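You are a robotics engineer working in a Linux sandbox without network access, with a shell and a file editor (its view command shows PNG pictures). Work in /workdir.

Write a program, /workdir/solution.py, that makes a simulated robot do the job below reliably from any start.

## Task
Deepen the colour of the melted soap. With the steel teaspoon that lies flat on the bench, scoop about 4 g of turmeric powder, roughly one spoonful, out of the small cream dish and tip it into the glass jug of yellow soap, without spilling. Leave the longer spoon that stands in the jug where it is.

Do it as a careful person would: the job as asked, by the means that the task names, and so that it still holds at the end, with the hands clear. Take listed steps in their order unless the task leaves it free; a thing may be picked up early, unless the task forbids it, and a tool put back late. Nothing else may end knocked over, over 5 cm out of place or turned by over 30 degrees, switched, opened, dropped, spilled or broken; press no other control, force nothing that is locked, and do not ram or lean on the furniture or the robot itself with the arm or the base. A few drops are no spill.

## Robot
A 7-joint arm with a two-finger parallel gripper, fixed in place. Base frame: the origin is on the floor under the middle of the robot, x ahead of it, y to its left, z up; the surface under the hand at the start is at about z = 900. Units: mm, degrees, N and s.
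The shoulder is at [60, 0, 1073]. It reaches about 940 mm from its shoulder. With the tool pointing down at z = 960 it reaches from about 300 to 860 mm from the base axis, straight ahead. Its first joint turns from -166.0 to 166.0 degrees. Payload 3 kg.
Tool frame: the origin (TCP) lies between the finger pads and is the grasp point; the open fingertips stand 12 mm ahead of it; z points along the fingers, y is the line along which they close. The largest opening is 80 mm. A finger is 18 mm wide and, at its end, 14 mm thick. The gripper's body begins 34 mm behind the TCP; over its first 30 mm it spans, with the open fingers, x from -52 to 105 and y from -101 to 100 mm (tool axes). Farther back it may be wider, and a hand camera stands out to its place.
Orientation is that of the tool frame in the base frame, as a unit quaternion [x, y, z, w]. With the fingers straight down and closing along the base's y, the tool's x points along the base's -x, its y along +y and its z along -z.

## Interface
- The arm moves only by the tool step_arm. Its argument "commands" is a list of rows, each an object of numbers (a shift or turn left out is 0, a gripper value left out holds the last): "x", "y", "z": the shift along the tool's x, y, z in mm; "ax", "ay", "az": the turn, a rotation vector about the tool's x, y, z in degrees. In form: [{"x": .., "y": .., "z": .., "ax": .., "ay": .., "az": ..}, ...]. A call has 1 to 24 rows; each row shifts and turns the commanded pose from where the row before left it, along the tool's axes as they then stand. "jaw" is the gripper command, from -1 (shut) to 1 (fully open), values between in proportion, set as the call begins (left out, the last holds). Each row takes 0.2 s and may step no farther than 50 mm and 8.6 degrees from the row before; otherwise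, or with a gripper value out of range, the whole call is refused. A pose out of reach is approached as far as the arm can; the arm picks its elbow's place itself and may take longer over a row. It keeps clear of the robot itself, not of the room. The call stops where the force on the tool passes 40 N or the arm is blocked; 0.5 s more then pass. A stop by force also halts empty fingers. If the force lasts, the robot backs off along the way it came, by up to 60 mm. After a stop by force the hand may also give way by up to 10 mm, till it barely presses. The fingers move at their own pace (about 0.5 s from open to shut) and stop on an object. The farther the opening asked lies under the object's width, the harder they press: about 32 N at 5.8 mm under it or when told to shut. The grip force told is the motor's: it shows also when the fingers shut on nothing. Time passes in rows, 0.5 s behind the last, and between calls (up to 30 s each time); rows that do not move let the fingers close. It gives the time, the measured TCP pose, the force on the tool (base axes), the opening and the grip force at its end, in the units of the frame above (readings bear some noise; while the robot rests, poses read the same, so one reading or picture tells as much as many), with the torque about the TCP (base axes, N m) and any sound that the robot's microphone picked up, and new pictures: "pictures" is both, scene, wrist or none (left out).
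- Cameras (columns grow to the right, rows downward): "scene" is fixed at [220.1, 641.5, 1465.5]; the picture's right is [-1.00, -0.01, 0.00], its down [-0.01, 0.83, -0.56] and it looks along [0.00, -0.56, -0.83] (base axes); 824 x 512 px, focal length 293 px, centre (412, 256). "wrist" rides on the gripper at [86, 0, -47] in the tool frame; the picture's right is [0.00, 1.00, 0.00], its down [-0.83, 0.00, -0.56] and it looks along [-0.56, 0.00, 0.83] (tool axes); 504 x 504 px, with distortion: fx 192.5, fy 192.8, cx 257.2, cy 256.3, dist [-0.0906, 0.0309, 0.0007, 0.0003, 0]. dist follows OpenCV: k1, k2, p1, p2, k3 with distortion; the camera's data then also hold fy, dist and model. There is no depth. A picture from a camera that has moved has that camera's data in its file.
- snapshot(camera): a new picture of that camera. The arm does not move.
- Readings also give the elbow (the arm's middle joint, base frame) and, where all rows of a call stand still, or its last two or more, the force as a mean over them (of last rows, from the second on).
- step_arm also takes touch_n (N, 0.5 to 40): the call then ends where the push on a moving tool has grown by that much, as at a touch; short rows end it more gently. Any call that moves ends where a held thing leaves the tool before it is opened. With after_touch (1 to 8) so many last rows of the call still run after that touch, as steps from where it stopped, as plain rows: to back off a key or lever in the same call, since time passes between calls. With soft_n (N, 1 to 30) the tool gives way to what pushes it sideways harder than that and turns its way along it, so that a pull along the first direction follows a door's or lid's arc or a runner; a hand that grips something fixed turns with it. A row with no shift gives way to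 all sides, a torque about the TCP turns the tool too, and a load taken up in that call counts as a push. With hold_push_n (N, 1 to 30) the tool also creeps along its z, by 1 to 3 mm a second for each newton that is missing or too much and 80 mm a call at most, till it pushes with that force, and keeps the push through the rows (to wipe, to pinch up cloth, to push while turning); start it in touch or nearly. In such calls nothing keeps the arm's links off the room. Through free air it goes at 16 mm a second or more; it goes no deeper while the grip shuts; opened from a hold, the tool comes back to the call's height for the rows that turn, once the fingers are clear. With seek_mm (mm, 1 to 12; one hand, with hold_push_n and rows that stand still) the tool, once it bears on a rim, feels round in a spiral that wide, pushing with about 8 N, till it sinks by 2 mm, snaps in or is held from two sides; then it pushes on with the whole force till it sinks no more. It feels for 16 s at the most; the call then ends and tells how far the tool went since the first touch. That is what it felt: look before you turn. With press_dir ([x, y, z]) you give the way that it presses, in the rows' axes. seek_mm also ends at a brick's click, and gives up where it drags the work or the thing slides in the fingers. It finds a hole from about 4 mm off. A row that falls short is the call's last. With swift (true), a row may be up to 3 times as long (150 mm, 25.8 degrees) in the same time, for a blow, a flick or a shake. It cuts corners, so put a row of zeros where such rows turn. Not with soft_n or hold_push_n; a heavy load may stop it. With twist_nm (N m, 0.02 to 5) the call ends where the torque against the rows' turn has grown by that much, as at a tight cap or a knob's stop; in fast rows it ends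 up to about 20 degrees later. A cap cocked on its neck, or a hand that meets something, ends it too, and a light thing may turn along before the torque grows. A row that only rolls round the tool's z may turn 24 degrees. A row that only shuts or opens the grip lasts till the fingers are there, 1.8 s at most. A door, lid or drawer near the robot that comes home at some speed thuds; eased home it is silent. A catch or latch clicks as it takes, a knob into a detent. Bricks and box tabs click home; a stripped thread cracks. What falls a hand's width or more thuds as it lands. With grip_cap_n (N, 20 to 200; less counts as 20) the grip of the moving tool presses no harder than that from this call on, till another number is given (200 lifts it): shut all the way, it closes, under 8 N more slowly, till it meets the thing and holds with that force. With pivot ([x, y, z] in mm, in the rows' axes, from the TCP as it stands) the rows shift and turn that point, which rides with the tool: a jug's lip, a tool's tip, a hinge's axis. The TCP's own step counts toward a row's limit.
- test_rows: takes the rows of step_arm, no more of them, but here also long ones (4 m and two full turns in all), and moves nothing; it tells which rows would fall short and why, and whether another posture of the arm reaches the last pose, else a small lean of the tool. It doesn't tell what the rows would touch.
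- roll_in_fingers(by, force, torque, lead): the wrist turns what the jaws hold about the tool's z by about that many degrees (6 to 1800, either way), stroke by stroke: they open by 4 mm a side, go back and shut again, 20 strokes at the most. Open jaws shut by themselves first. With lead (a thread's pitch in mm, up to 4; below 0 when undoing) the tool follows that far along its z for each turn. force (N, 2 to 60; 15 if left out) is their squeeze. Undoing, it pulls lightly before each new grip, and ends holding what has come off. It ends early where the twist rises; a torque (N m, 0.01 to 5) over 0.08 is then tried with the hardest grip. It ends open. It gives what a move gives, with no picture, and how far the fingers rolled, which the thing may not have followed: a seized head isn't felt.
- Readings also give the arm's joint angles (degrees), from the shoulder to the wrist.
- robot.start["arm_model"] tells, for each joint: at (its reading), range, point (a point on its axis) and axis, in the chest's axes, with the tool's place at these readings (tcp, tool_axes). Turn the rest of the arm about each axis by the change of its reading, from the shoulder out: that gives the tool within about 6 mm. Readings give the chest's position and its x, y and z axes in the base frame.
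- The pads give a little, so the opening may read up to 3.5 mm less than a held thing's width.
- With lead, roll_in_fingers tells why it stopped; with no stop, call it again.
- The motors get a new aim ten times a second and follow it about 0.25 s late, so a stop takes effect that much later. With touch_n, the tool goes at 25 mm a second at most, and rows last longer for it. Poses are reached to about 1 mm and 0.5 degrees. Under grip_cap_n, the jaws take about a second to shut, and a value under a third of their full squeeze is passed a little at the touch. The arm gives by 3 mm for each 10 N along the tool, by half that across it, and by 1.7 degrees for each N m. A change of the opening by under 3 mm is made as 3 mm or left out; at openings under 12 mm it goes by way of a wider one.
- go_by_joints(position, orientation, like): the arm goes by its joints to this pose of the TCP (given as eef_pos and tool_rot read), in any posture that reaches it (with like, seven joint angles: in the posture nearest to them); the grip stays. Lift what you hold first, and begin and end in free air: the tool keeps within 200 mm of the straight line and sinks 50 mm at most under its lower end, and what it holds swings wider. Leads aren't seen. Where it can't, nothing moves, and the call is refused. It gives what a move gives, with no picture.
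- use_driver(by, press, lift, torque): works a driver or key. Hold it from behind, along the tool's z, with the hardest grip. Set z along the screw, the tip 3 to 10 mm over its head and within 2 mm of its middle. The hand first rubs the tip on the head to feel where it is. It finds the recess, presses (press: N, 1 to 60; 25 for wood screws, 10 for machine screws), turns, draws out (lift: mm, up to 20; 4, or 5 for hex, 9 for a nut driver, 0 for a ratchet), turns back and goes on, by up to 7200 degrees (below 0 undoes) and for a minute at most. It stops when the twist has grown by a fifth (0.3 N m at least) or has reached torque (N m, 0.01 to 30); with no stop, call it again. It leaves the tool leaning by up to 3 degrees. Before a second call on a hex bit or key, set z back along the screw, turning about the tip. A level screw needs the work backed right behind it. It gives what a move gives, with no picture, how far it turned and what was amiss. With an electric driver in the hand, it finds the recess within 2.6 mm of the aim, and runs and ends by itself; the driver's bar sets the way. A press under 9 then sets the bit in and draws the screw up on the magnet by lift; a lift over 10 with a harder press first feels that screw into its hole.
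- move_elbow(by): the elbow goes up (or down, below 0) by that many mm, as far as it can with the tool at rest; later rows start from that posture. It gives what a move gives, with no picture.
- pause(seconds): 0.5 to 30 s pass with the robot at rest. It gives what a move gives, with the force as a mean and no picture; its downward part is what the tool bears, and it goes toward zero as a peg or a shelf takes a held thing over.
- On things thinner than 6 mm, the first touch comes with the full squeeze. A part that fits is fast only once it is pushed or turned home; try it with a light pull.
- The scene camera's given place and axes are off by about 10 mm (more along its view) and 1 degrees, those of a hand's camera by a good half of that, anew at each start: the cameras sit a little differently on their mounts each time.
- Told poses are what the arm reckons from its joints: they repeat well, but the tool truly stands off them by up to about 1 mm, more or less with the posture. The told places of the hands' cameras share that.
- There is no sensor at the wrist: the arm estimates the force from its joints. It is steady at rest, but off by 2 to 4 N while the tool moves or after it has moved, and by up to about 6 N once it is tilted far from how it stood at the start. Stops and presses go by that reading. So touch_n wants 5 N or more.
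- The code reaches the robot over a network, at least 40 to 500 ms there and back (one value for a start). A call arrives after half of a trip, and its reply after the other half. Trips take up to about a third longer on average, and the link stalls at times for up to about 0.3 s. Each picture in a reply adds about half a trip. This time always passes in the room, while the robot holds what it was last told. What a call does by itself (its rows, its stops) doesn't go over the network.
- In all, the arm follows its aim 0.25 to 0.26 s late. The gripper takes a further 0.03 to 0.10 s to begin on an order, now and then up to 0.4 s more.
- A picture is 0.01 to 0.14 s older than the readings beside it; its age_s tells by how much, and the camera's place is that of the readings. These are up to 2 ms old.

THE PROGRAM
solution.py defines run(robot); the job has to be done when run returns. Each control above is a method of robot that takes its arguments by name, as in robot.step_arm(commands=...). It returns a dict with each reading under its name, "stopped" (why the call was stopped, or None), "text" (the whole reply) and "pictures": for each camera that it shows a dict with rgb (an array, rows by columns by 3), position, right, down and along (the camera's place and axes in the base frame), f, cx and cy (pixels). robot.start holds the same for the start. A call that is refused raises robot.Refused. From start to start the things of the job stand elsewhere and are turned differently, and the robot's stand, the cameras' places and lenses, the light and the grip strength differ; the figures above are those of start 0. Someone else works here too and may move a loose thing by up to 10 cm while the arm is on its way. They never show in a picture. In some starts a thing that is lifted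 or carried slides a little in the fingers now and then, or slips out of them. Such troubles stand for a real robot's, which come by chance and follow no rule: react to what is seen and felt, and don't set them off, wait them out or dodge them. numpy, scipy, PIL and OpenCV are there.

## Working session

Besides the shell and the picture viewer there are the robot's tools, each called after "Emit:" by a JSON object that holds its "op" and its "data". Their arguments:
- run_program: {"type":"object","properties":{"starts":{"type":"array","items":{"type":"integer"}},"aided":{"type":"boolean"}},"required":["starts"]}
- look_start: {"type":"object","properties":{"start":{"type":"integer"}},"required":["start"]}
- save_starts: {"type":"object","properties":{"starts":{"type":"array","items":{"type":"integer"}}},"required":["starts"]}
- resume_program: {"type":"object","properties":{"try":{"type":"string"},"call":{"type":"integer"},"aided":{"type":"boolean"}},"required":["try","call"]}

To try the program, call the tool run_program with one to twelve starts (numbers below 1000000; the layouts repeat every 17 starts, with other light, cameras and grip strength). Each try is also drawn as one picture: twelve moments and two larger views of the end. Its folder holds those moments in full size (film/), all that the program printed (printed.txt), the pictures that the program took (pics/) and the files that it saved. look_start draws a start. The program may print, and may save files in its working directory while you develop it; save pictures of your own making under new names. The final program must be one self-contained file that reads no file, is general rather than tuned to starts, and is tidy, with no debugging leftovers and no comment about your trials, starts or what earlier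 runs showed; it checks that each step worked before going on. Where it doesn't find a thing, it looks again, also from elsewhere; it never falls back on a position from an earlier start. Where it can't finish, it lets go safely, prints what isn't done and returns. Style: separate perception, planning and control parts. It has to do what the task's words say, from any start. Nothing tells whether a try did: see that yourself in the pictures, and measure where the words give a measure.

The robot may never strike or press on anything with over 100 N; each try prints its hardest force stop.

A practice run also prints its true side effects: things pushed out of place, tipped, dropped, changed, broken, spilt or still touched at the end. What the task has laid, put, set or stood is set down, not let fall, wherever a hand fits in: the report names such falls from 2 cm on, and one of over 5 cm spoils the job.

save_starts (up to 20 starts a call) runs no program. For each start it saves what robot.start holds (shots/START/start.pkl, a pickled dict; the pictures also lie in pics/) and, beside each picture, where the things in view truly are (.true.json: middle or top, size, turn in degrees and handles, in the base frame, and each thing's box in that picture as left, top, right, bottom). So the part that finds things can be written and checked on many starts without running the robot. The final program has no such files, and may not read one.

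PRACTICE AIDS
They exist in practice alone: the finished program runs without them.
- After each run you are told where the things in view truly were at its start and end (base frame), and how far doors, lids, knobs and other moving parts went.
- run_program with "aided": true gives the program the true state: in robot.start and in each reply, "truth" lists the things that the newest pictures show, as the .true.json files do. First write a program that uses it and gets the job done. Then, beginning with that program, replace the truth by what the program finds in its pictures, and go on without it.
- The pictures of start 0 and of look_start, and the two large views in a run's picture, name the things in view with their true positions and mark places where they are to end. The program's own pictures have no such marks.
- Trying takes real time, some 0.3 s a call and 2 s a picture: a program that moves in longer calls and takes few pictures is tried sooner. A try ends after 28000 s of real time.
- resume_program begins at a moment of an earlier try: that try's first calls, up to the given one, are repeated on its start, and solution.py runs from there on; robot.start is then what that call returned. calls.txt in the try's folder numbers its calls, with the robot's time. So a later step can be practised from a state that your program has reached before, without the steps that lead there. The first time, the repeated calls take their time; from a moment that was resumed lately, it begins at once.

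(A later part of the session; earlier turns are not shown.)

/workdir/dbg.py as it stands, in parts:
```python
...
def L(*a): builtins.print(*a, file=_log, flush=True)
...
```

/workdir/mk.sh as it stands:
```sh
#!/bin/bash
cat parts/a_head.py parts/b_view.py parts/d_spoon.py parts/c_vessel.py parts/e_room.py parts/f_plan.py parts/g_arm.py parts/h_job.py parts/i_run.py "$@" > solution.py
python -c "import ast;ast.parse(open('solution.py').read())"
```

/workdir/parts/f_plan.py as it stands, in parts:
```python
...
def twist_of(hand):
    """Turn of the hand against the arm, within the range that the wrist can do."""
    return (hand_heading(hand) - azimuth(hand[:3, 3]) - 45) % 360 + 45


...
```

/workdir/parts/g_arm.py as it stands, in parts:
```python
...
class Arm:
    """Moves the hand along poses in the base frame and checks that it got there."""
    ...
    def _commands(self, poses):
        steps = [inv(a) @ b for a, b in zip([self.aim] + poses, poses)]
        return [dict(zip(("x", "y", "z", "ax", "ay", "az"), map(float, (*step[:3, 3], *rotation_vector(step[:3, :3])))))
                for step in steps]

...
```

```bash
cd /workdir && cat parts/c_vessel.py parts/e_room.py parts/f_plan.py
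```

```text
@dataclass(frozen=True)
class Vessel:
    """A round vessel: its contents show where their disc lies within the rim."""
    name: str
    level: float
    fill_radius: float
    height: float
    mouth_radius: float
    outer_radius: float
    contents: callable


def powder_mask(view):
    return view.warmth > 0.55


def soap_mask(view):
    pale_yellow = (smooth(view.tint, 0.8) > 0.055) & (view.warmth > 0.1) & (view.light > -0.6)
    return pale_yellow & ~ndimage.binary_dilation(view.warmth > 0.7, iterations=3)


DISH = Vessel("dish of turmeric", 21.2, 33.0, 32.0, 37.0, 41.0, powder_mask)
JUG = Vessel("jug of soap", 33.5, 66.2, 108.0, 74.0, 80.0, soap_mask)


@dataclass
class Sighting:
    centre: np.ndarray
    misfit: float
    coverage: float

    @property
    def quality(self):
        return self.coverage / (0.5 + self.misfit)


def convex_outline(blob, view):
    """Pixels round the convex hull of a blob, without those that the frame or the hand cuts off."""
    contour = np.vstack(cv2.findContours(blob.astype(np.uint8), cv2.RETR_EXTERNAL, cv2.CHAIN_APPROX_NONE)[0])
    hull = cv2.convexHull(contour)
    pixels = contour[:, 0].astype(float)
    pixels = pixels[[cv2.pointPolygonTest(hull, tuple(pixel), True) < 1.2 for pixel in pixels]]
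    outward = pixels - pixels.mean(0)
    pixels += 0.5 * outward / (norm(outward, axis=1, keepdims=True) + 1e-6)
    return pixels[(pixels.min(1) > 2) & (pixels[:, 0] < view.rgb.shape[1] - 3) & (pixels[:, 1] < View.HAND_ROW - 3)]


def fit_vessel(view, vessel, blob, hidden):
    """Place a vessel so that its contents would have the outline of the blob."""
    outline = convex_outline(blob, view)
    outline = outline[sample(ndimage.binary_dilation(hidden, iterations=3), outline) == 0]
    if len(outline) < 25:
        return None
    low, high = view.cast(outline, vessel.level), view.cast(outline, vessel.height)
    if not 0.8 < np.ptp(low, axis=0).max() / vessel.fill_radius < 2.8:
        return None

    def gaps(centre):
        return np.maximum(norm(low - centre, axis=1) - vessel.fill_radius,
                          norm(high - centre, axis=1) - vessel.mouth_radius)

    fit = least_squares(gaps, (low.mean(0) + high.mean(0)) / 2, loss="cauchy")
    ring = np.array([direction(angle) for angle in range(0, 360, 15)])
    inside = np.concatenate([fit.x + ring * vessel.fill_radius * share for share in (0.3, 0.6, 0.85)])
    pixels = view.project([on_bench(xy, vessel.level) for xy in inside])
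    open_to_view = norm(view.cast(pixels, vessel.height) - fit.x, axis=1) < vessel.mouth_radius - 2
    coverage = (sample(blob | hidden, pixels) * open_to_view).mean()
    filled = coverage / max(open_to_view.mean(), 1e-3)
    misfit = np.percentile(np.abs(fit.fun), 70) * 40 / vessel.mouth_radius
    return Sighting(fit.x, misfit, coverage) if filled > 0.6 and coverage > 0.25 and misfit < 1.6 else None


def sight_vessel(view, vessel, hold=None):
    """The most convincing appearance of a vessel in one view, looking past a held spoon, or None."""
    hidden = np.zeros(view.wood.shape, bool) if hold is None else spoon_silhouette(view, view.hand @ hold, 2)
    mask = ndimage.binary_opening(vessel.contents(view)) & ~hidden
    mask[View.HAND_ROW:] = hidden[View.FINGER_ROW:] = False
    sightings = []
    for bridge in (1, 9):
        labels, _ = ndimage.label(ndimage.binary_dilation(mask | hidden, iterations=bridge))
        sizes = np.bincount(labels[mask], minlength=1)
        sightings += [fit_vessel(view, vessel, mask & (labels == label), hidden)
                      for label in np.flatnonzero(sizes > 120)]
    return max(filter(None, sightings), key=lambda sighting: sighting.quality, default=None)


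def find_vessel(views, vessel, hold=None):
    """Centre of a vessel from the view that shows it best, or None."""
    sightings = list(filter(None, (sight_vessel(view, vessel, hold) for view in views)))
    return max(sightings, key=lambda sighting: sighting.quality).centre if sightings else None


def find_stirrer(views, jug):
    """Bearing from the jug's centre of the long spoon that leans on its rim."""
    bearings = np.arange(0, 360, 3)
    along = np.linspace(0, 1, 16)[:, None]
    scores = np.zeros(len(bearings))
    for view in views:
        for index, angle in enumerate(bearings):
            line = on_bench(jug + 15 * direction(angle), 45) + along * np.append(55 * direction(angle), 62)
            side = np.append(9 * direction(angle + 90), 0)
            if view.shows(line).all():
                for image in (view.light, view.warmth):
                    middle, left, right = [sample(image, view.project(line + k * side)) for k in (0, 1, -1)]
                    scores[index] += np.minimum(np.minimum(abs(middle - left), abs(middle - right)), 0.3).mean()
    return bearings[ndimage.gaussian_filter1d(scores, 1, mode="wrap").argmax()]


class HeightMap:
    """How high things may stand on the bench: space is free where a view saw bare wood through it."""
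    LEVELS = np.arange(0, 286, 15)

    def __init__(self, views):
        self.grid = BenchGrid(10.0)
        self.top = np.full(self.grid.x.shape, 300.0)
        self.bench = np.zeros(self.grid.x.shape, bool)
        woods = [ndimage.binary_opening(view.wood, iterations=3) for view in views]
        for view, wood in zip(views, woods):
            self.bench |= self.grid.from_above(view, [wood])[0] > 0.99
        floor = self._floor_in_front()
        self.top[floor] = 0
        for view, wood in zip(views, woods):
            for level in self.LEVELS[self.LEVELS < view.camera[2, 3] - BENCH_Z - 30]:
                self._carve(view, wood, floor, level)

    def _floor_in_front(self):
        """Cells between the robot and the bench."""
        labels, _ = ndimage.label(ndimage.binary_opening(self.bench, iterations=2))
        cells = np.argwhere(labels == np.bincount(labels.ravel(), minlength=2)[1:].argmax() + 1)[:, ::-1]
        shoulder = self.grid.cells(SHOULDER)[None]
        hulls = [np.zeros(self.top.shape, np.uint8) for _ in range(2)]
        for hull, points in zip(hulls, (cells, np.vstack([cells, shoulder]))):
            if len(cells):
                cv2.fillConvexPoly(hull, cv2.convexHull(points.astype(np.int32)), 1)
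        return ndimage.binary_dilation(ndimage.binary_opening(hulls[1] > hulls[0]), iterations=3)

    def _carve(self, view, wood, floor, level):
        eye, points = view.camera[:3, 3], self.grid.points(level)
        behind = eye + (points - eye) * (eye[2] - BENCH_Z) / (eye[2] - BENCH_Z - level)
        free = self.grid.from_above(view, [wood], level)[0] > 0.99
        free |= view.shows(points) & (sample(floor, self.grid.cells(behind)) > 0.99)
        self.top[free] = np.minimum(self.top[free], level)

    def is_bare(self, points):
        return sample(ndimage.binary_closing(self.bench, iterations=2), self.grid.cells(points)).min() > 0.9

    def without(self, centre, radius):
        """Heights, grown by a safety margin, with the thing at centre left out."""
        top = self.top * (np.hypot(self.grid.x - centre[0], self.grid.y - centre[1]) > radius)
        return ndimage.maximum_filter(top, 3)


# ---------------------------------------------------------------- planning

GRIP_AT = -22.0
GRIP_LEAN = 12.0
GRIP_OPENING = 24.0
FINGERTIP_GAP = 1.3
SAFE_HEIGHT = 170.0

# Ways of the spoon's tip: mm ahead of the vessel's aim point, mm over the bench, degrees of dip.
DISH_HOVER = (15, 75, 0)
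DISH_ENTRY = [(-8, 58, 38), (-18, 38, 55)]
STROKE = [(-18, 38, 55), (-14, 22, 54), (-7, 11.5, 48), (2, 9, 40), (13, 9.5, 29), (23, 13.5, 19),
          (28, 21, 11), (28, 32, 3), (25, 45, -4)]
LOAD_CHECK = (22, 60, -4)
TIP_BACK = [LOAD_CHECK, (5, 55, 25), (-8, 44, 55), (-12, 44, 82)]
JUG_HOVER = (15, 152, -4)
POUR = [JUG_HOVER, (5, 128, 18), (-5, 108, 42), (-12, 108, 62), (-15, 114, 78), (-15, 120, 88)]
POUR_OFFSET = 27.0


def box_points(x, y, z, spacing=16.0):
    """Points on the faces of a box."""
    axes = [np.linspace(low, high, int(np.ceil((high - low) / spacing)) + 1) for low, high in (x, y, z)]
    points = np.stack(np.meshgrid(*axes), -1).reshape(-1, 3)
    return points[((points == points.min(0)) | (points == points.max(0))).any(1)]


def fingertip_points(opening):
    return box_points((-9, 9), (-opening / 2 - 14, opening / 2 + 14), (0, 12))


def hand_points(opening):
    """Surface of the fingers, the body, the camera and the wrist, in the tool frame."""
    return np.vstack([fingertip_points(opening),
                      box_points((-11, 11), (-opening / 2 - 26, opening / 2 + 26), (-34, -18)),
                      box_points((-45, 35), (-101, 101), (-100, -34), 22),
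                      box_points((35, 105), (-30, 30), (-90, -34), 20),
                      box_points((-60, 60), (-60, 60), (-300, -100), 40)])


def body_with_spoon(hold):
    return np.vstack([hand_points(8), transform(hold, Teaspoon.outline()[::8] * [1, 1, 0])])


class Scene:
    """What is known of the bench, and how near a motion comes to it."""

    def __init__(self, dish, jug, stirrer, heights):
        self.dish, self.jug, self.stirrer, self.heights = dish, jug, stirrer, heights

    def clearance(self, hands, body, vessels=("dish", "jug")):
        """Least distance of the body's points from the dish, the jug and the long spoon in it."""
        posts = {"dish": [(self.dish, DISH.outer_radius, DISH.height)],
                 "jug": [(self.jug, JUG.outer_radius + 6, JUG.height + 2),
                         (self.jug + 78 * direction(self.stirrer), 22, JUG.height + 23)]}
        points = np.vstack([transform(hand, body) for hand in hands])
        return min(np.maximum(norm(points[:, :2] - centre, axis=1) - radius, points[:, 2] - BENCH_Z - height).min()
                   for name in vessels for centre, radius, height in posts[name])

    def intrusion(self, hands, body, ignore):
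        """Mean depth of the body's points in space that was not seen to be free, at its worst pose."""
        top = self.heights.without(*ignore)
        points = np.array([transform(hand, body) for hand in hands])
        depth = sample(top, self.heights.grid.cells(points), 300.0) - (points[..., 2] - BENCH_Z)
        return np.maximum(depth, 0).mean(1).max()


def twist_of(hand):
    """Turn of the hand against the arm, within the range that the wrist can do."""
    return (hand_heading(hand) - azimuth(hand[:3, 3]) - 45) % 360 + 45


def strain(hands):
    """How far the poses push the arm towards the ends of its reach."""
    stretch = max(norm(transform(hand, (0, 0, -210)) - SHOULDER) for hand in hands)
    tuck = min(norm((transform(hand, (0, 0, -210)) - SHOULDER)[:2]) for hand in hands)
    return max(stretch - 740, 0) + max(300 - tuck, 0)


def swing(start, goal, start_twist, goal_twist):
    """Poses that lead round the shoulder from start to goal while the wrist turns between the twists."""
    ends = []
    for hand, twist in ((start, start_twist), (goal, goal_twist)):
        offset = hand[:3, 3] - SHOULDER
        ends.append(np.array([azimuth(hand[:3, 3]), norm(offset[:2]), offset[2], twist]))
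    tilts = [pose(rotation=turn(-hand_heading(hand)) @ hand[:3, :3]) for hand in (start, goal)]
    poses = []
    for share in np.linspace(0, 1, 21):
        angle, radius, height, twist = ends[0] + share * (ends[1] - ends[0])
        poses.append(pose(SHOULDER + np.append(radius * direction(angle), height), turn(angle + twist))
                     @ blend(*tilts, share))
    return poses


def route(start, goal, start_twist, goal_twist, is_clear=None):
    """Up, across and down: as low as is_clear allows, else above everything on the bench."""
    for height in ([45, 70, 100, 135] if is_clear else []) + [SAFE_HEIGHT]:
        ends = [raised(hand, max(BENCH_Z + height - hand[2, 3], 0)) for hand in (start, goal)]
        across = swing(*ends, start_twist, goal_twist)
        if height == SAFE_HEIGHT or is_clear(across):
            return across + [goal]


def survey_pose(angle, radius, twist, height=300.0):
    return pose(on_bench(SHOULDER[:2] + radius * direction(angle), height), hand_turn(angle + twist, 15))


def grasp_pose(lying, grip_at=GRIP_AT, lean=GRIP_LEAN):
    """Fingers astride the handle with their tips just clear of the bench, the camera over the bowl."""
    hand = Teaspoon.lying(*lying[:3]) @ pose((grip_at - 7 * np.sin(np.radians(lean)), 0, 0), hand_turn(0, lean))
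    return raised(hand, BENCH_Z + FINGERTIP_GAP - transform(hand, fingertip_points(0))[:, 2].min())


def press_pose(lying):
    """Shut fingertips on the flat end of the handle."""
    return Teaspoon.lying(*lying[:3]) @ pose((-57, 0, 12), hand_turn(0))


def smooth_way(way, count):
    way = np.array(way, float)
    run = np.append(0, np.cumsum(norm(np.diff(way, axis=0) * [1, 1, 0.7], axis=1)))
    return PchipInterpolator(run, way)(np.linspace(0, run[-1], count + 1))[1:]


@dataclass
class SpoonWork:
    """Hand poses that lead the held spoon's tip along a way at an aim point."""
    aim: np.ndarray
    heading: float
    hold: np.ndarray

    def at(self, ahead, height, dip):
        tip = pose(on_bench(self.aim + ahead * direction(self.heading), height), turn(self.heading, dip))
        return tip @ pose(-Teaspoon.TIP) @ inv(self.hold)

    def along(self, way):
        return [self.at(*station) for station in way]


def rank_headings(scene, aim, hold, way, vessel, preference):
    """Ways to work at an aim point that keep the hand off the vessels, the best first."""
    body, ranked = hand_points(8), []
    centre = scene.dish if vessel is DISH else scene.jug
    for twist in range(60, 391, 10):
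        work = SpoonWork(aim, azimuth(aim) + twist, hold)
        hands = work.along(way)
        gap = scene.clearance(hands, body, ["jug"])
        cost = (max(35 - gap, 0) * (vessel is DISH) + 0.3 * strain(hands) + 0.05 * abs(twist - 275)
                + 3 * scene.intrusion(hands, body, (centre, 1.7 * vessel.outer_radius)) + preference(work))
        if gap > 5:
            ranked.append((cost, twist, work))
    return [work for _, _, work in sorted(ranked)]


def scoop_options(scene, hold, used_headings):
    """Headings for the stroke, away from furrows that earlier strokes have left."""
    def preference(work):
        return sum(max(50 - abs(wrap(work.heading - used)), 0) for used in used_headings)

    return rank_headings(scene, scene.dish, hold, [DISH_HOVER] + STROKE[::2], DISH, preference)


def pour_aim(scene):
    return scene.jug - POUR_OFFSET * direction(scene.stirrer)


def pour_options(scene, hold):
    """Headings for tipping, by preference across the long spoon's direction."""
    def preference(work):
        return 10 * max(direction(work.heading) @ direction(scene.stirrer), 0)

    return rank_headings(scene, pour_aim(scene), hold, POUR, JUG, preference)


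def lay_down_pose(place, hold):
    """Hand pose in which the held spoon rests flat at a place, or is as low as the fingertips let it."""
    hand = Teaspoon.lying(*place[:3]) @ inv(hold)
    lowest = transform(hand, fingertip_points(GRIP_OPENING))[:, 2].min()
    return raised(hand, max(BENCH_Z + FINGERTIP_GAP - lowest, 0.3))


def free_place(scene, home, hold):
    """The spoon's home, or the nearest place to it that the dish and the jug leave free."""
    body = np.vstack([body_with_spoon(hold), hand_points(GRIP_OPENING)])
    for radius in (0, 15, 30, 45, 70, 100):
        for angle in range(0, 360, 30):
            place = home + np.append(radius * direction(angle), [0, 0])
            under = transform(Teaspoon.lying(*place[:3]), Teaspoon.outline()[::8])
            if scene.clearance([lay_down_pose(place, hold)], body) > 1 and (radius == 0 or scene.heights.is_bare(under)):
                return place
    return home


def hold_is_usable(hold):
    """Whether the spoon sits near enough to the way it was gripped for the hand to clear the vessels."""
    change = inv(grasp_pose((0, 0, 0)) @ hold) @ Teaspoon.lying(0, 0, 0)
    _, dip, roll = Rotation.from_matrix(change[:3, :3]).as_euler("ZYX", degrees=True)
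    return abs(dip) < 12 and abs(roll) < 12 and abs(change[0, 3]) < 15
```

```bash
cd /workdir && cat parts/g_arm.py parts/h_job.py parts/i_run.py
```

```text
# ----------------------------------------------------------------- control

class Arm:
    """Moves the hand along poses in the base frame and checks that it got there."""
    MOST_ROWS = 24
    HELD_OPENING = (4.0, 10.0)

    def __init__(self, robot):
        self.robot, self.reading = robot, robot.start
        self.aim = self.hand
        self.mount = CameraMount()
        self.holding = False

    @property
    def hand(self):
        return pose(self.reading["eef_pos"], Rotation.from_quat(self.reading["tool_rot"]).as_matrix())

    @property
    def opening(self):
        return self.reading["opening"]

    @property
    def twist(self):
        """The hand's turn against the arm, on the side of the wrist's range where it now is."""
        by_joint = 180 - self.reading["joint angles"][6]
        return by_joint + wrap(twist_of(self.aim) - by_joint)

    def look(self):
        return View(self.robot.snapshot(camera="wrist")["pictures"]["wrist"], self.hand, self.mount)

    def _commands(self, poses):
        steps = [inv(a) @ b for a, b in zip([self.aim] + poses, poses)]
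        return [dict(zip(("x", "y", "z", "ax", "ay", "az"), map(float, (*step[:3, 3], *rotation_vector(step[:3, :3])))))
                for step in steps]

    def can_follow(self, poses):
        return "fall short" not in self.robot.test_rows(commands=self._commands(poses))["text"]

    def step(self, poses, **options):
        """One row for each pose; True if the hand came to the last of them unhindered."""
        self.reading = self.robot.step_arm(commands=self._commands(poses), **options)
        arrived = (not self.reading["stopped"] and distance(self.hand, poses[-1]) < 4
                   and angle_between(self.hand, poses[-1]) < 3)
        self.aim = poses[-1].copy() if arrived else self.hand
        if self.holding and self.opening < 1:
            self.holding = False
            raise Dropped
        return arrived

    def follow(self, poses, pace=45.0, turn_pace=8.0, **options):
        """Through the poses at so many mm and degrees a row, starting and ending gently."""
        poses = [self.aim] + list(poses)
        run = np.cumsum([0] + [max(distance(a, b) / pace, angle_between(a, b) / turn_pace, 1e-6)
                               for a, b in zip(poses, poses[1:])])
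        calls = int(np.ceil(run[-1] / (self.MOST_ROWS - 2)))
        count = int(np.ceil(run[-1] / calls)) + 2
        speeds = np.minimum(np.minimum(np.arange(1, count + 1), np.arange(count, 0, -1)), 3)
        for call in range(calls):
            marks = (call + np.cumsum(speeds) / speeds.sum()) / calls * run[-1]
            legs = np.minimum(np.searchsorted(run, marks, "right"), len(run) - 1) - 1
            rows = [blend(poses[leg], poses[leg + 1], (mark - run[leg]) / (run[leg + 1] - run[leg]))
                    for leg, mark in zip(legs, marks)]
            if not self.step(rows, **options):
                return False
        return True

    def settle(self):
        """Count the hand's steady lag behind its aim into the next move."""
        self.aim[:3, 3] += 0.6 * (self.hand[:3, 3] - self.aim[:3, 3])

    def route_to(self, goal, then=(), is_clear=None):
        """Poses to the goal with the wrist turning a way from which the arm can also go on, or None."""
        twist = twist_of(goal)
        for goal_twist in (twist, twist + 360, twist - 360):
            if 10 < goal_twist < 440:
                poses = route(self.aim, goal, self.twist, goal_twist, is_clear)
                if self.can_follow(poses[:-1:4] + poses[-1:] + list(then)):
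                    return poses
        return None

    def set_opening(self, opening):
        self.step([self.aim], jaw=opening / 40 - 1)

    def grip(self):
        """Shut the fingers; True if they hold the handle by its edges."""
        self.set_opening(0)
        self.holding = self.HELD_OPENING[0] < self.opening < self.HELD_OPENING[1]
        return self.holding

    def release(self):
        self.holding = False
        self.set_opening(GRIP_OPENING)

    def rise(self, height, pace=25.0):
        """Straight up till the TCP is that high over the bench."""
        lift = BENCH_Z + height - self.aim[2, 3]
        return lift < 1 or self.follow([raised(self.aim, lift)], pace)

    def lower_to(self, goal, pace=5.0):
        """Slowly to the goal, stopping at a touch; True if the hand is there or all but there."""
        if self.follow([goal], pace, touch_n=8):
            return True
        there = distance(self.hand, goal) < 3
        self.follow([raised(self.aim, 1.0)], pace)
        return there


class Job:
    """The steps of the job, each checked before the next."""
    # Places to look from: azimuth, distance from the shoulder, twist, height.
    STATIONS = [(15, 540, 180), (50, 540, 180), (85, 540, 180), (60, 520, 275, 240)]
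    FURTHER_STATIONS = [(60, 700, 230, 260), (100, 560, 270), (50, 380, 250), (-20, 540, 180),
                        (-55, 540, 180), (125, 540, 180)]
    LEVEL_ROLL = 8.0
    FULL_SHARE = 0.7
    EMPTY_SHARE = 0.04

    def __init__(self, robot):
        self.arm = Arm(robot)
        self.scene = self.lying = self.home = self.hold = None
        self.touched = self.loaded = self.poured = self.returned = False
        self.furrows, self.remarks = [], []

    # Looking round

    def look_from(self, station):
        """The view from a station, as a list that is empty if the arm cannot get there."""
        poses = self.arm.route_to(survey_pose(*station))
        if poses is None:
            return []
        self.move(poses)
        return [self.arm.look()]

    def survey(self):
        """Calibrate the hand camera and find the teaspoon, the dish and the jug."""
        views = [view for station in self.STATIONS for view in self.look_from(station)]
        for station in self.FURTHER_STATIONS + [None]:
            self.arm.mount.calibrate(views)
            found = {"teaspoon": next(filter(lambda lying: lying is not None, map(find_spoon, views[::-1])), None),
                     DISH.name: find_vessel(views, DISH), JUG.name: find_vessel(views, JUG)}
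            missing = [name for name, place in found.items() if place is None]
            if not missing:
                break
            if station is None:
                raise GiveUp("I could not find the " + " or the ".join(missing))
            views += self.look_from(station)
        self.views = views
        self.lying, dish, jug = found.values()
        self.scene = Scene(dish, jug, find_stirrer(views, jug), HeightMap(views))

    def search(self, name, find):
        """Look for a thing from higher up, then from the stations, the nearest first."""
        self.arm.rise(SAFE_HEIGHT + 50)
        place = find(self.arm.look())
        here = azimuth(self.arm.hand[:3, 3])
        for station in sorted(self.STATIONS + self.FURTHER_STATIONS, key=lambda station: abs(station[0] - here)):
            if place is None:
                place = next(map(find, self.look_from(station)), None)
        if place is None:
            raise GiveUp(f"I could not find the {name} again")
        return place

    def move(self, poses, *paces):
        if not self.arm.follow(poses, *paces):
            raise GiveUp("the arm was stopped on its way")
        self.arm.settle()

    def is_clear(self, hands):
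        """Whether the hand and the spoon that it holds pass over everything."""
        body = body_with_spoon(self.hold)
        return (self.scene.clearance(hands, body) > 12
                and self.scene.intrusion(hands, body, (self.scene.dish, 70)) < 0.05)

    # Taking the teaspoon

    def approach_spoon(self):
        """Bring the open fingers just over the handle; True if the spoon is seen to lie there."""
        grasp = grasp_pose(self.lying)
        if self.scene.clearance([grasp], hand_points(GRIP_OPENING)) < 1:
            raise GiveUp("the teaspoon lies too near the jug or the dish")
        poses = self.arm.route_to(raised(grasp, 115), [grasp])
        if poses is None:
            raise GiveUp("the teaspoon is out of reach")
        self.move(poses)
        views = []
        for leeway in (25, 6):
            if views:
                self.move([raised(grasp_pose(self.lying), 30)], 30)
            views.append(self.arm.look())
            expected, self.lying = self.lying, find_spoon(views[-1])
            if self.lying is None:
                self.lying = self.search("teaspoon", find_spoon)
                return False
            if norm(self.lying[:2] - expected[:2]) > leeway or abs(wrap(self.lying[2] - expected[2])) > leeway:
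                return False
        self.arm.mount.calibrate(self.views + views, first_scale=2)
        self.lying, _ = refine_spoon(views, self.lying)
        return True

    def level_spoon(self):
        """A light touch on the handle's flat end makes a spoon that lies rocked over lie level."""
        press = press_pose(self.lying)
        self.move([raised(press, 30)], 20)
        self.arm.set_opening(0)
        self.move([raised(press, 10)], 10)
        self.arm.lower_to(press, 1.5)
        self.move([raised(self.arm.aim, 5)], 1.5)
        self.arm.rise(45)
        self.arm.release()

    def pick_up(self):
        self.arm.release()
        presses = 0
        for _ in range(10):
            if not self.approach_spoon():
                continue
            if not self.touched:
                self.home = self.lying
            if abs(self.lying[3]) > self.LEVEL_ROLL and presses < 2:
                presses += 1
                self.level_spoon()
                continue
            grasp = grasp_pose(self.lying)
            if self.arm.lower_to(grasp) and self.arm.grip():
                self.hold, self.touched = inv(grasp) @ Teaspoon.lying(*self.lying[:3]), True
                self.arm.rise(50, 12)
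                return
            presses = 0
            self.arm.release()
        raise GiveUp("I could not pick up the teaspoon")

    # Scooping and tipping

    def go_to_work(self, options, hover, way, is_clear, *paces):
        """Hover at the best of the options along whose way the arm can go."""
        for work in options:
            poses = self.arm.route_to(work.at(*hover), work.along(way), is_clear)
            if poses:
                self.move(poses, *paces)
                return work
        raise GiveUp("the arm cannot work there")

    def sight(self, vessel, view):
        """Centre of a vessel under the hand, if need be from higher up or by a search."""
        def find(view):
            return find_vessel([view], vessel, self.hold)

        centre = find(view)
        if centre is None:
            hover = self.arm.aim.copy()
            self.move([raised(hover, 70)], 20)
            centre = find(self.arm.look())
            if centre is None:
                return self.search(vessel.name, find)
            if norm(centre - transform(hover @ self.hold, Teaspoon.BOWL)[:2]) < 45:
                self.move([hover], 20)
        return centre

    def hover_over_dish(self):
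        """Come over the dish, and measure where it stands and how the spoon sits in the fingers."""
        for _ in range(5):
            work = self.go_to_work(scoop_options(self.scene, self.hold, self.furrows), DISH_HOVER,
                                   STROKE[::2], self.is_clear)
            view = self.arm.look()
            hold, confirmed = measure_hold(view, self.hold)
            if confirmed > 0.7:
                self.hold = hold
            self.scene.dish = self.sight(DISH, view)
            if norm(self.scene.dish - work.aim) < 10 and distance(self.arm.hand, view.hand) < 5:
                if confirmed <= 0.7 or not hold_is_usable(self.hold):
                    raise BadHold
                return SpoonWork(self.scene.dish, work.heading, self.hold)
        raise GiveUp("the dish does not stay in its place")

    def scoop(self):
        for _ in range(3):
            work = self.hover_over_dish()
            self.move(work.along(DISH_ENTRY), 15)
            self.furrows.append(work.heading)
            self.loaded = True
            finished = self.arm.step(work.along(smooth_way(STROKE, 24)))
            if not finished:
                self.move([raised(self.arm.aim, 35)], 5)
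            self.move([work.at(*LOAD_CHECK)], 8)
            if finished and powder_share(self.arm.look(), self.hold) > self.FULL_SHARE:
                return
            self.tip_out(work, TIP_BACK)
        raise GiveUp("I could not get a spoonful out of the dish")

    def tip_out(self, work, way):
        """Tip the spoon along a way, shake it gently at its steepest and level it again."""
        self.move(work.along(smooth_way(way, 20)), 12, 5)
        self.loaded = False
        steepest = work.at(*way[-1])
        self.arm.step([raised(steepest, 6), steepest, raised(steepest, 6), steepest, steepest])
        self.move(work.along(way[::-1]), 20)

    def hover_over_jug(self):
        for _ in range(5):
            work = self.go_to_work(pour_options(self.scene, self.hold), JUG_HOVER, POUR[1:],
                                   lambda hands: True, 28, 5)
            view = self.arm.look()
            self.scene.jug = self.sight(JUG, view)
            if norm(pour_aim(self.scene) - work.aim) < 12 and distance(self.arm.hand, view.hand) < 5:
                return SpoonWork(pour_aim(self.scene), work.heading, self.hold)
        raise GiveUp("the jug does not stay in its place")

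    def pour(self):
        self.move([raised(self.arm.aim, JUG_HOVER[1] - LOAD_CHECK[1])], 20)
        work = self.hover_over_jug()
        self.poured = True
        for _ in range(3):
            self.tip_out(work, POUR)
            if powder_share(self.arm.look(), self.hold) < self.EMPTY_SHARE:
                return
        self.remarks.append("a little turmeric clings to the teaspoon")

    # Putting the teaspoon back

    def lay_down(self):
        self.home = free_place(self.scene, self.home, self.hold)
        rest = lay_down_pose(self.home, self.hold)
        poses = self.arm.route_to(raised(rest, 30), [rest], self.is_clear)
        if poses is None:
            raise GiveUp("the teaspoon's place is out of reach")
        self.move(poses)
        hold, confirmed = measure_hold(self.arm.look(), self.hold)
        if confirmed > 0.7:
            self.hold = hold
        self.arm.lower_to(lay_down_pose(self.home, self.hold))
        self.arm.release()
        self.arm.rise(120)

    def spoon_is_home(self):
        self.lying = self.search("teaspoon", find_spoon)
        return norm(self.lying[:2] - self.home[:2]) < 25 and abs(wrap(self.lying[2] - self.home[2])) < 15

    # The whole job

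    def use_spoon(self):
        """Pick the spoon up, do what is still to do with it and lay it down."""
        self.pick_up()
        if not self.poured:
            try:
                self.scoop()
                self.pour()
            except BadHold:
                pass
        self.lay_down()

    def carry_out(self):
        self.survey()
        for _ in range(8):
            try:
                self.use_spoon()
            except Dropped:
                if self.loaded:
                    self.remarks.append("the teaspoon slipped while it was full, so turmeric may be spilt")
                self.loaded = False
            if self.spoon_is_home() and self.poured:
                self.returned = True
                return
        raise GiveUp("the teaspoon does not stay in the fingers")

    def withdraw(self):
        """Leave things safe: turmeric back in the dish, the spoon on the bench, the hand clear."""
        failures = (GiveUp, Dropped, self.arm.robot.Refused)
        with suppress(*failures):
            if self.arm.holding and self.loaded:
                options = scoop_options(self.scene, self.hold, [])
                self.tip_out(self.go_to_work(options, LOAD_CHECK, TIP_BACK, None, 28, 5), TIP_BACK)
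        with suppress(*failures):
            if self.arm.holding:
                self.lay_down()
        with suppress(*failures):
            if self.arm.holding:
                self.arm.lower_to(raised(self.arm.aim, BENCH_Z + 15 - self.arm.aim[2, 3]))
                self.arm.release()
        with suppress(*failures):
            self.arm.rise(SAFE_HEIGHT + 50)


def run(robot):
    job = Job(robot)
    try:
        job.carry_out()
    except (GiveUp, robot.Refused) as reason:
        print(f"Stopped: {reason}.")
    job.withdraw()
    if not job.poured:
        print("Not done: no turmeric has gone into the jug.")
    if job.home is not None and not job.returned:
        print("Not done: the teaspoon may not be back in its place.")
    for remark in job.remarks:
        print(f"Note: {remark}.")
```

```bash
cd /workdir && for f in dbg.py e3.py rep.py dv.py shots.py sh2.py t11.py lay.py; do echo "=== $f"; cat $f; done
```

```text
=== dbg.py


import pickle, builtins, traceback, time
np.set_printoptions(precision=1, suppress=True, linewidth=220)
_log = open('log.txt', 'w')
def L(*a): builtins.print(*a, file=_log, flush=True)
_n = [0]; _truth = {}
def _look(self):
    r = self.robot.snapshot(camera='wrist')
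    import inspect
    tag = [f.function for f in inspect.stack()[1:4] if f.function[0] != '_'][0].replace('_', '')
    pickle.dump((self.reading, r), open(f'snap{_n[0]:02d}_{tag}.pkl', 'wb'))
    T = {t['name']: t for t in r.get('truth', [])}; _truth.update(T)
    L(f'  look {_n[0]} {tag}', *[(n[:5], T[n]['centre'], T[n]['yaw'], T[n]['tilt']) for n in ('teaspoon', 'small dish') if n in T]); _n[0] += 1
    return View(r['pictures']['wrist'], self.hand, self.mount)
Arm.look = _look
def _inhand(self):
    t = [t for t in self.reading.get('truth', []) if t['name'] == 'teaspoon']
    return f"in {transform(inv(self.hand), t[0]['centre'])}" if t and self.holding else ''
_step = Arm.step
def _stepd(self, poses, **o):
    try: return _step(self, poses, **o)
    finally:
        r = self.reading; bad = r['stopped'] or distance(self.hand, poses[-1]) > 4
        L(f"   {'SHORT' if bad else 'step'} t{r['t']} n{len(poses)}", poses[-1][:3, 3], 'err', self.hand[:3, 3] - poses[-1][:3, 3], 'o', r['opening'], 'F', r['force'], _inhand(self), r['stopped'] or '', r['text'][-200:].replace('\n', ' ') if bad else '')
Arm.step = _stepd
def _wrap(owner, name, show):
    f = getattr(owner, name) if owner else globals()[name]
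    def _g(*a, **k):
        try: r = f(*a, **k)
        except Exception as e: L(name, 'RAISED', repr(e)); raise
        L(name, show(r, *a)); return r
    setattr(owner, name, _g) if owner else globals().__setitem__(name, _g)
def _hs(h):
    D = inv(Teaspoon.lying(0, 0, 0)) @ grasp_pose((0, 0, 0)) @ h
    return f"tip {transform(D, Teaspoon.TIP) - Teaspoon.TIP} ypr {Rotation.from_matrix(D[:3, :3]).as_euler('ZYX', degrees=True)}"
_wrap(Job, 'survey', lambda r, s: f'spoon {s.lying} dish {s.scene.dish} jug {s.scene.jug} stir {s.scene.stirrer} mount {np.r_[s.arm.mount.offset[:3], np.degrees(s.arm.mount.offset[3:])]} {s.arm.mount.agreement:.2f}')
_wrap(Job, 'approach_spoon', lambda r, s: f'{r} {s.lying} mount {np.r_[s.arm.mount.offset[:3], np.degrees(s.arm.mount.offset[3:])]}')
for _m in ('level_spoon', 'pick_up', 'scoop', 'pour', 'lay_down', 'spoon_is_home', 'search', 'sight'): _wrap(Job, _m, lambda r, s, *a: f'{r}')
_wrap(Job, 'go_to_work', lambda r, s, o, *a: f'twist {(r.heading - azimuth(r.aim)):.0f} of {[round(w.heading - azimuth(w.aim)) for w in o[:6]]}')
_wrap(None, 'measure_hold', lambda r, *a: f'{_hs(r[0])} q{r[1]:.2f}')
_wrap(None, 'powder_share', lambda r, *a: f'{r:.2f}')
_wrap(Arm, 'grip', lambda r, s: f'{r} {s.opening}')
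=== e3.py

def _pour(self):
    self.move([raised(self.arm.aim, JUG_HOVER[1] - LOAD_CHECK[1])], 20)
    self.hover_over_jug()
    raise SystemError
Job.pour = _pour
Job.FULL_SHARE = 0
def run(robot):
    try: Job(robot).carry_out()
    except SystemError: pass
=== rep.py
import sys,re,glob
for d in sorted(glob.glob(f'runs/{sys.argv[1]}_start*'),key=lambda d:int(d.split('start')[1])):
    s=int(d.split('start')[1]); out=[]
    for l in open(d+'/log.txt'):
        l=l.strip(); l=re.sub(r'\s+',' ',l).replace('[ ','[')
        if l.startswith('SHORT'): out.append(l[:150] if 'changed by as much' not in l else 'touch '+re.search(r'err \[.*?\]',l).group(0))
        elif 'RAISED' in l: out.append(l[:70])
        elif l.startswith('approach_spoon'): out.append('A'+(('+%.0f'%float(l.split(']')[0].split()[-1])) if 'True' in l else '-'))
        elif l.startswith('grip'): out.append('g'+l.split()[2])
        elif l.startswith('go_to_work'): out.append('tw'+l.split()[2])
        elif l.startswith('measure_hold'): out.append(l[17:].replace('ypr ',''))
        elif l.startswith('powder_share'): out.append('p'+l.split()[1])
        elif l.startswith(('level','search','spoon_is')): out.append(l.split()[0][:6]+('!' if 'False' in l else ''))
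        elif l.startswith('survey'): out.append('agr'+l.split()[-1]+' st'+l.split('stir ')[1].split()[0])
        elif l.startswith('#'): out.append(l)
    print(f'{s}(L{s%17})',' '.join(out))
=== dv.py
import glob,pickle,time,sys
for _f in sorted(glob.glob('parts/[a-h]_*.py')): exec(open(_f).read())
np.set_printoptions(precision=2,suppress=True,linewidth=200)
def loadv(f,mount):
    last,r=pickle.load(open(f,'rb'))
    v=View(r['pictures']['wrist'],pose(last['eef_pos'],Rotation.from_quat(last['tool_rot']).as_matrix()),mount)
    v.truth={t['name']:t for t in r.get('truth',[])}; v.tag=f.split('_')[-1][:-4]; v.last=last; v.file=f
    return v
def loadrun(d):
    m=CameraMount(); return m,[loadv(f,m) for f in sorted(glob.glob(d+'/snap*.pkl'))]
def off(m): return np.r_[m.offset[:3],np.degrees(m.offset[3:])]
def calib(d):
    m,V=loadrun(d); m.calibrate([v for v in V if v.tag in('lookfrom','survey','jug','dish','spoon')][:6]+[v for v in V if v.tag=='approachspoon'][:2]); return m,V
HOLD=inv(grasp_pose((0,0,0)))@Teaspoon.lying(0,0,0)
=== shots.py
import sys,glob,pickle,cv2,numpy as np
out,tags=sys.argv[1],sys.argv[2].split(',')
cols=[]
for d in sys.argv[3:]:
    col=[]
    for t in tags:
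        f=sorted(glob.glob(f'{d}/snap*_{t}.pkl'))
        im=pickle.load(open(f[-1],'rb'))[1]['pictures']['wrist']['rgb'][70:310,160:360,::-1].copy() if f else np.zeros((240,200,3),np.uint8)
        cv2.putText(im,d.split('start')[-1]+' '+t,(2,12),0,.4,(0,0,255),1); col.append(im)
    cols.append(np.vstack(col))
cv2.imwrite(out,np.hstack(cols))
=== sh2.py
import sys,glob,pickle,cv2,numpy as np
out,cols,scale=sys.argv[1],int(sys.argv[2]),float(sys.argv[3])
ims=[]
for f in sys.argv[4:]:
    r=pickle.load(open(f,'rb'))
    r=r[1] if isinstance(r,tuple) else r
    p=r['pictures'] if 'pictures' in r else {'x':r}
    i=list(p.values())[-1]['rgb'][:,:,::-1].copy()
    i=cv2.resize(i,None,fx=scale,fy=scale,interpolation=cv2.INTER_CUBIC if scale>1 else cv2.INTER_AREA)
    cv2.putText(i,'/'.join(f.split('/')[-2:]).replace('.pkl',''),(3,14),0,.45,(0,0,255),1); ims.append(i)
h=max(i.shape[0] for i in ims); w=max(i.shape[1] for i in ims)
ims=[np.pad(i,((0,h-i.shape[0]),(0,w-i.shape[1]),(0,0))) for i in ims]
while len(ims)%cols: ims.append(np.zeros_like(ims[0]))
cv2.imwrite(out,np.vstack([np.hstack(ims[r:r+cols]) for r in range(0,len(ims),cols)]))
=== t11.py
exec(open('dv.py').read())
for d in sorted(glob.glob('runs/01[245]_start*')):
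    m,V=loadrun(d); v=V[1]
    r,g,b=np.moveaxis(np.log(v.rgb+8),-1,0); u=r-b; t=g-(r+b)/2
    reg=np.s_[80:150,100:400]
    print(d[5:],'wood u %.2f t %.3f L %.2f | hand u %.2f t %.3f | ref-err %.2f woodfrac %.2f'%(np.median(u[reg]),np.median(t[reg]),np.median(g[reg]),np.median(u[460:]),np.median(t[460:]),np.median(v.warmth[reg]),v.wood[reg].mean()),'sd %.3f'%np.std((u-smooth(u,2))[reg][v.wood[reg]]))
=== lay.py
import json,glob,pickle,numpy as np
for s in range(17):
    T={}
    for f in glob.glob(f'shots/{s}/pics/*.true.json'):
        for t in json.load(open(f))['things']: T[t['name']]=t
    st=pickle.load(open(f'shots/{s}/start.pkl','rb'))
    g=lambda n:np.array(T[n]['centre'][:2]) if n in T else np.array([np.nan]*2)
    sp,d,j=g('teaspoon'),g('small dish'),g('glass measuring jug')
    y=T['glass measuring jug']['yaw']; j=j+20.5*np.array([np.cos(np.radians(y)),np.sin(np.radians(y))])
    pol=lambda p:'r%3.0f az%4.0f'%(np.hypot(p[0]-60,p[1]),np.degrees(np.arctan2(p[1],p[0]-60)))
    sy=T['teaspoon']['yaw'] if 'teaspoon' in T else np.nan
    print(s,'spoon',pol(sp),'yaw',sy,'rel %.0f'%((sy-np.degrees(np.arctan2(sp[1],sp[0]-60)))%360),'| dish',pol(d),'| jug',pol(j),'| s-d %.0f s-j %.0f d-j %.0f'%(np.linalg.norm(sp-d),np.linalg.norm(sp-j),np.linalg.norm(d-j)),'| start',st['eef_pos'],st['tool_rot'][:2])
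```

```bash
cd /workdir && python t11.py; python lay.py; cat runs/015_start47/log.txt | cut -c1-230; cat runs/015_start47/calls.txt | tail -60 | cut -c1-150
```

```text
012_start1 wood u 0.28 t 0.031 L 5.24 | hand u 0.07 t -0.012 | ref-err 0.01 woodfrac 0.99 sd 0.008
012_start16 wood u 0.20 t 0.007 L 5.01 | hand u 0.05 t -0.025 | ref-err -0.05 woodfrac 0.51 sd 0.009
014_start34 wood u 0.26 t 0.029 L 5.37 | hand u 0.05 t -0.013 | ref-err 0.01 woodfrac 1.00 sd 0.007
014_start36 wood u 0.18 t 0.042 L 5.31 | hand u -0.02 t 0.007 | ref-err -0.04 woodfrac 0.53 sd 0.009
014_start37 wood u 0.20 t 0.019 L 5.20 | hand u -0.00 t -0.022 | ref-err -0.00 woodfrac 0.89 sd 0.009
014_start38 wood u 0.19 t 0.028 L 5.23 | hand u 0.00 t -0.013 | ref-err -0.01 woodfrac 0.97 sd 0.006
014_start39 wood u 0.29 t 0.031 L 5.27 | hand u 0.14 t -0.001 | ref-err -0.00 woodfrac 0.60 sd 0.008
014_start40 wood u 0.26 t 0.032 L 5.19 | hand u 0.04 t -0.011 | ref-err -0.00 woodfrac 0.93 sd 0.009
014_start41 wood u 0.17 t 0.038 L 5.18 | hand u -0.02 t -0.005 | ref-err -0.02 woodfrac 0.91 sd 0.008
014_start42 wood u 0.26 t 0.024 L 4.99 | hand u 0.08 t -0.011 | ref-err -0.02 woodfrac 0.52 sd 0.009
015_start34 wood u 0.26 t 0.029 L 5.37 | hand u 0.05 t -0.013 | ref-err 0.01 woodfrac 1.00 sd 0.007
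015_start37 wood u 0.20 t 0.019 L 5.20 | hand u -0.00 t -0.022 | ref-err -0.00 woodfrac 0.89 sd 0.009
015_start39 wood u 0.29 t 0.031 L 5.27 | hand u 0.14 t -0.001 | ref-err -0.00 woodfrac 0.61 sd 0.008
015_start41 wood u 0.17 t 0.038 L 5.18 | hand u -0.02 t -0.005 | ref-err -0.02 woodfrac 0.91 sd 0.008
015_start43 wood u 0.11 t 0.046 L 5.31 | hand u -0.08 t 0.008 | ref-err -0.07 woodfrac 0.74 sd 0.005
015_start44 wood u 0.27 t 0.049 L 5.13 | hand u 0.11 t 0.019 | ref-err 0.00 woodfrac 1.00 sd 0.009
015_start46 wood u 0.29 t 0.034 L 5.29 | hand u 0.10 t -0.004 | ref-err 0.01 woodfrac 0.96 sd 0.008
015_start47 wood u 0.20 t 0.031 L 5.48 | hand u 0.02 t -0.015 | ref-err -0.02 woodfrac 0.76 sd 0.009
015_start48 wood u 0.22 t 0.049 L 5.16 | hand u 0.01 t 0.009 | ref-err -0.01 woodfrac 0.65 sd 0.007
015_start49 wood u 0.14 t 0.062 L 5.17 | hand u -0.05 t 0.023 | ref-err -0.05 woodfrac 0.91 sd 0.006
0 spoon r575 az  87 yaw -75.0 rel 198 | dish r703 az  64 | jug r625 az  40 | s-d 287 s-j 481 d-j 284 | start [313.8, 359.3, 1206.2] [0.0, 1.0]
1 spoon r379 az  49 yaw 31.0 rel 342 | dish r619 az  61 | jug r625 az  40 | s-d 259 s-j 258 d-j 231 | start [6.3, 454.0, 1235.4] [0.001, 1.0]
2 spoon r714 az  89 yaw 83.0 rel 354 | dish r724 az  68 | jug r722 az  44 | s-d 263 s-j 541 d-j 291 | start [286.5, 329.2, 1207.0] [-0.001, 1.0]
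3 spoon r480 az  84 yaw -65.0 rel 211 | dish r341 az  67 | jug r623 az  49 | s-d 185 s-j 358 d-j 315 | start [-27.0, 484.5, 1158.8] [-0.001, 1.0]
4 spoon r580 az  78 yaw 100.0 rel 22 | dish r518 az  65 | jug r672 az  44 | s-d 144 s-j 374 d-j 258 | start [204.2, 521.0, 1215.5] [-0.002, 1.0]
5 spoon r521 az  83 yaw -132.0 rel 145 | dish r774 az  67 | jug r724 az  48 | s-d 309 s-j 417 d-j 243 | start [-63.9, 496.6, 1180.8] [-0.001, 1.0]
6 spoon r573 az  95 yaw 110.0 rel 15 | dish r417 az  54 | jug r672 az  44 | s-d 378 s-j 541 d-j 271 | start [284.7, 482.3, 1147.4] [0.0, 1.0]
7 spoon r519 az  98 yaw 103.0 rel 5 | dish r403 az  63 | jug r623 az  44 | s-d 295 s-j 522 d-j 275 | start [-115.1, 471.4, 1143.7] [0.0, 1.0]
8 spoon r449 az  52 yaw -150.0 rel 158 | dish r581 az  22 | jug r607 az  -5 | s-d 294 s-j 518 d-j 273 | start [328.0, 402.0, 1211.1] [0.0, 1.0]
9 spoon r576 az  90 yaw -132.0 rel 138 | dish r477 az  44 | jug r672 az  44 | s-d 428 s-j 494 d-j 195 | start [110.5, 365.4, 1164.3] [-0.002, 1.0]
10 spoon r585 az  97 yaw -40.0 rel 223 | dish r563 az  72 | jug r623 az  49 | s-d 248 s-j 491 d-j 244 | start [33.7, 373.0, 1168.5] [-0.001, 1.0]
11 spoon r567 az  79 yaw 177.0 rel 98 | dish r393 az  73 | jug r672 az  44 | s-d 180 s-j 378 d-j 377 | start [-45.8, 479.5, 1229.7] [-0.001, 1.0]
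12 spoon r316 az  57 yaw -24.0 rel 279 | dish r445 az  65 | jug r625 az  40 | s-d 139 s-j 335 d-j 289 | start [525.8, 21.1, 1167.8] [0.0, 1.0]
13 spoon r508 az  90 yaw 117.0 rel 27 | dish r728 az  54 | jug r675 az  40 | s-d 430 s-j 518 d-j 181 | start [422.5, 68.0, 1241.5] [0.0, 1.0]
14 spoon r692 az  91 yaw -78.0 rel 191 | dish r758 az  69 | jug r724 az  48 | s-d 278 s-j 511 d-j 269 | start [-69.8, 503.0, 1247.0] [-0.001, 1.0]
15 spoon r528 az  66 yaw 34.0 rel 328 | dish r452 az  44 | jug r623 az  44 | s-d 199 s-j 235 d-j 171 | start [142.0, 477.1, 1207.0] [0.0, 1.0]
16 spoon r683 az  84 yaw -167.0 rel 109 | dish r487 az  51 | jug r722 az  44 | s-d 389 s-j 481 d-j 244 | start [79.2, 527.2, 1203.8] [0.0, 1.0]
   step t2.0 n6 [ 581.6  139.8 1200. ] err [-0.5  0.2  0.2] o 80.0 F [-0.1, 0.6, -1.8]   
  look 0 lookfrom ('teasp', [62.0, 508.0, 907.0], 117.0, 0) ('small', [484.0, 592.0, 916.0], 62.0, 0)
   step t5.2 n10 [ 407.1  413.7 1200. ] err [-0.3  0.1 -0.2] o 80.0 F [-0.4, 0.0, -1.8]   
  look 1 lookfrom ('teasp', [62.0, 508.0, 907.0], 117.0, 0) ('small', [484.0, 592.0, 916.0], 62.0, 0)
   step t8.5 n10 [ 107.1  537.9 1200. ] err [-0.7 -0.1 -0.3] o 80.0 F [0.5, -0.7, 0.4]   
  look 2 lookfrom ('teasp', [62.0, 508.0, 907.0], 117.0, 0) ('small', [484.0, 592.0, 916.0], 62.0, 0)
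   step t11.9 n11 [ 320.   450.3 1140. ] err [ 0.5 -0.1  0.9] o 80.0 F [-0.2, 1.2, 0.3]   
  look 3 lookfrom ('teasp', [62.0, 508.0, 907.0], 117.0, 0) ('small', [484.0, 592.0, 916.0], 62.0, 0)
survey spoon [ 59.  510.3 117.9  -1.4] dish [483.9 593.6] jug [575.6 435.2] stir 42 mount [ 2.7 -3.5 -7.6  0.2  0.   0.3] 0.89
   step t14.8 n1 [ 320.3  450.3 1140.5] err [-0.1  0.1  0.3] o 24.4 F [-0.3, 1.2, 0.3]   
   step t19.2 n17 [ 191.6  486.9 1104.1] err [ 0.  -0.3 -0.1] o 24.4 F [-1.1, 0.2, -1.9]   
   step t23.3 n17 [  69.9  489.6 1029.9] err [-0.2 -0.1 -0.2] o 24.4 F [0.4, -1.8, -0.5]   
  look 4 approachspoon ('teasp', [62.0, 508.0, 907.0], 117.0, 0) ('small', [484.0, 592.0, 916.0], 62.0, 0)
   step t25.4 n5 [ 72.1 488.2 944.9] err [0.4 0.6 0.3] o 24.4 F [-0.4, 1.0, 0.2]   
  look 5 approachspoon ('teasp', [62.0, 508.0, 907.0], 117.0, 0) ('small', [484.0, 592.0, 916.0], 62.0, 0)
approach_spoon True [ 61.3 508.9 117.   -2.3] mount [ 2.4 -3.6 -7.5  0.2  0.   0.3]
   step t28.8 n9 [ 72.  488.1 914.9] err [-0.5  0.3 -0. ] o 24.4 F [0.4, 0.0, -1.1]   
   step t29.9 n1 [ 72.  488.1 914.9] err [-0.5  0.3 -0. ] o 6.1 F [0.2, 0.3, -1.2]   
grip True 6.1
   step t31.6 n5 [ 72.  488.1 950. ] err [-0.1 -0.3 -0.1] o 6.1 F [1.6, -1.6, -1.5] in [19.5 -0.1 12.2]  
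pick_up None
go_to_work RAISED GiveUp('the arm cannot work there')
scoop RAISED GiveUp('the arm cannot work there')
1 0.1 s test_rows
2 2.0 s step_arm
3 2.2 s snapshot
4 2.5 s test_rows
5 5.2 s step_arm
6 5.4 s snapshot
7 5.7 s test_rows
8 8.5 s step_arm
9 8.8 s snapshot
10 9.1 s test_rows
11 11.9 s step_arm
12 12.2 s snapshot
13 14.8 s step_arm
14 15.0 s test_rows
15 15.2 s test_rows
16 19.2 s step_arm
17 23.3 s step_arm
18 23.5 s snapshot
19 25.4 s step_arm
20 25.6 s snapshot
21 28.8 s step_arm
22 29.9 s step_arm
23 31.6 s step_arm
24 31.8 s test_rows
25 32.0 s test_rows
26 32.3 s test_rows
27 32.5 s test_rows
28 32.7 s test_rows
29 32.9 s test_rows
30 33.1 s test_rows
31 33.3 s test_rows
32 33.5 s test_rows
33 33.7 s test_rows
34 33.9 s test_rows
35 34.1 s test_rows
36 34.3 s test_rows
37 34.6 s test_rows
38 34.8 s test_rows
39 35.0 s test_rows
```

```bash
cd /workdir && cat >> dbg.py <<'EOF'
def _can(self, poses):
    t = self.robot.test_rows(commands=self._commands(poses))["text"]
    if "fall short" in t: L('   NOGO', f'{len(poses)} twist {self.twist:.0f}->{twist_of(poses[-1]):.0f}', t[:400].replace('\n', ' '))
    return "fall short" not in t
Arm.can_follow = _can
EOF
./mk.sh dbg.py e3.py
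```

```text
(no output)
```

Emit:
{"op": "run_program", "data": {"starts": [47], "aided": true}}

```text
start 47: the program crashed; ended at 35 s after 39 calls; force stops 0; side effects: teaspoon is still touched; picture: runs/016_start47/film.png
truly, at the start (base frame, mm): teaspoon middle [62.0, 508.0, 907.0], turned 117.0 degrees; small dish middle [484.0, 592.0, 916.0], turned 62.0 degrees; glass measuring jug middle [593.0, 426.0, 954.0], turned 151.0 degrees
truly, at the end (base frame, mm): teaspoon middle [62.0, 507.0, 942.0], turned 117.0 degrees; small dish middle [484.0, 592.0, 916.0], turned 62.0 degrees; glass measuring jug middle [593.0, 426.0, 954.0], turned 151.0 degrees; kitchen scale tare button middle [243.0, 639.0, 919.0], slid to -0.0 (shut 0.0, open 2.0); kitchen scale middle [265.0, 739.0, 909.0], turned -45.0 degrees
truly, parts that move: spray button slides from 0 (shut) to 6 (open) mm: -0 at the start, -0 to -0 on the way, -0 at the end; kitchen scale tare button slides from 0 (shut) to 2 (open) mm: -0 at the start, -0 to -0 on the way, -0 at the end; microwave start button slides from 0 (shut) to 2 (open) mm: -0 at the start, -0 to -0 on the way, -0 at the end; microwave time dial turns from 0 (shut) to 330 (open) degrees: 0 at the start, 0 to 0 on the way, 0 at the end
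Traceback (most recent call last):
  File "solution.py", line 1223, in run
    try: Job(robot).carry_out()
         ~~~~~~~~~~~~~~~~~~~~^^
  File "solution.py", line 1126, in carry_out
    self.use_spoon()
    ~~~~~~~~~~~~~~^^
  File "solution.py", line 1116, in use_spoon
    self.scoop()
    ~~~~~~~~~~^^
  File "solution.py", line 1196, in _g
    try: r = f(*a, **k)
             ~^^^^^^^^^
  File "solution.py", line 1048, in scoop
    work = self.hover_over_dish()
  File "solution.py", line 1033, in hover_over_dish
    work = self.go_to_work(scoop_options(self.scene, self.hold, self.furrows), DISH_HOVER,
  File "solution.py", line 1196, in _g
    try: r = f(*a, **k)
             ~^^^^^^^^^
  File "solution.py", line 1012, in go_to_work
    raise GiveUp("the arm cannot work there")
<run_path>.GiveUp: the arm cannot work there
```

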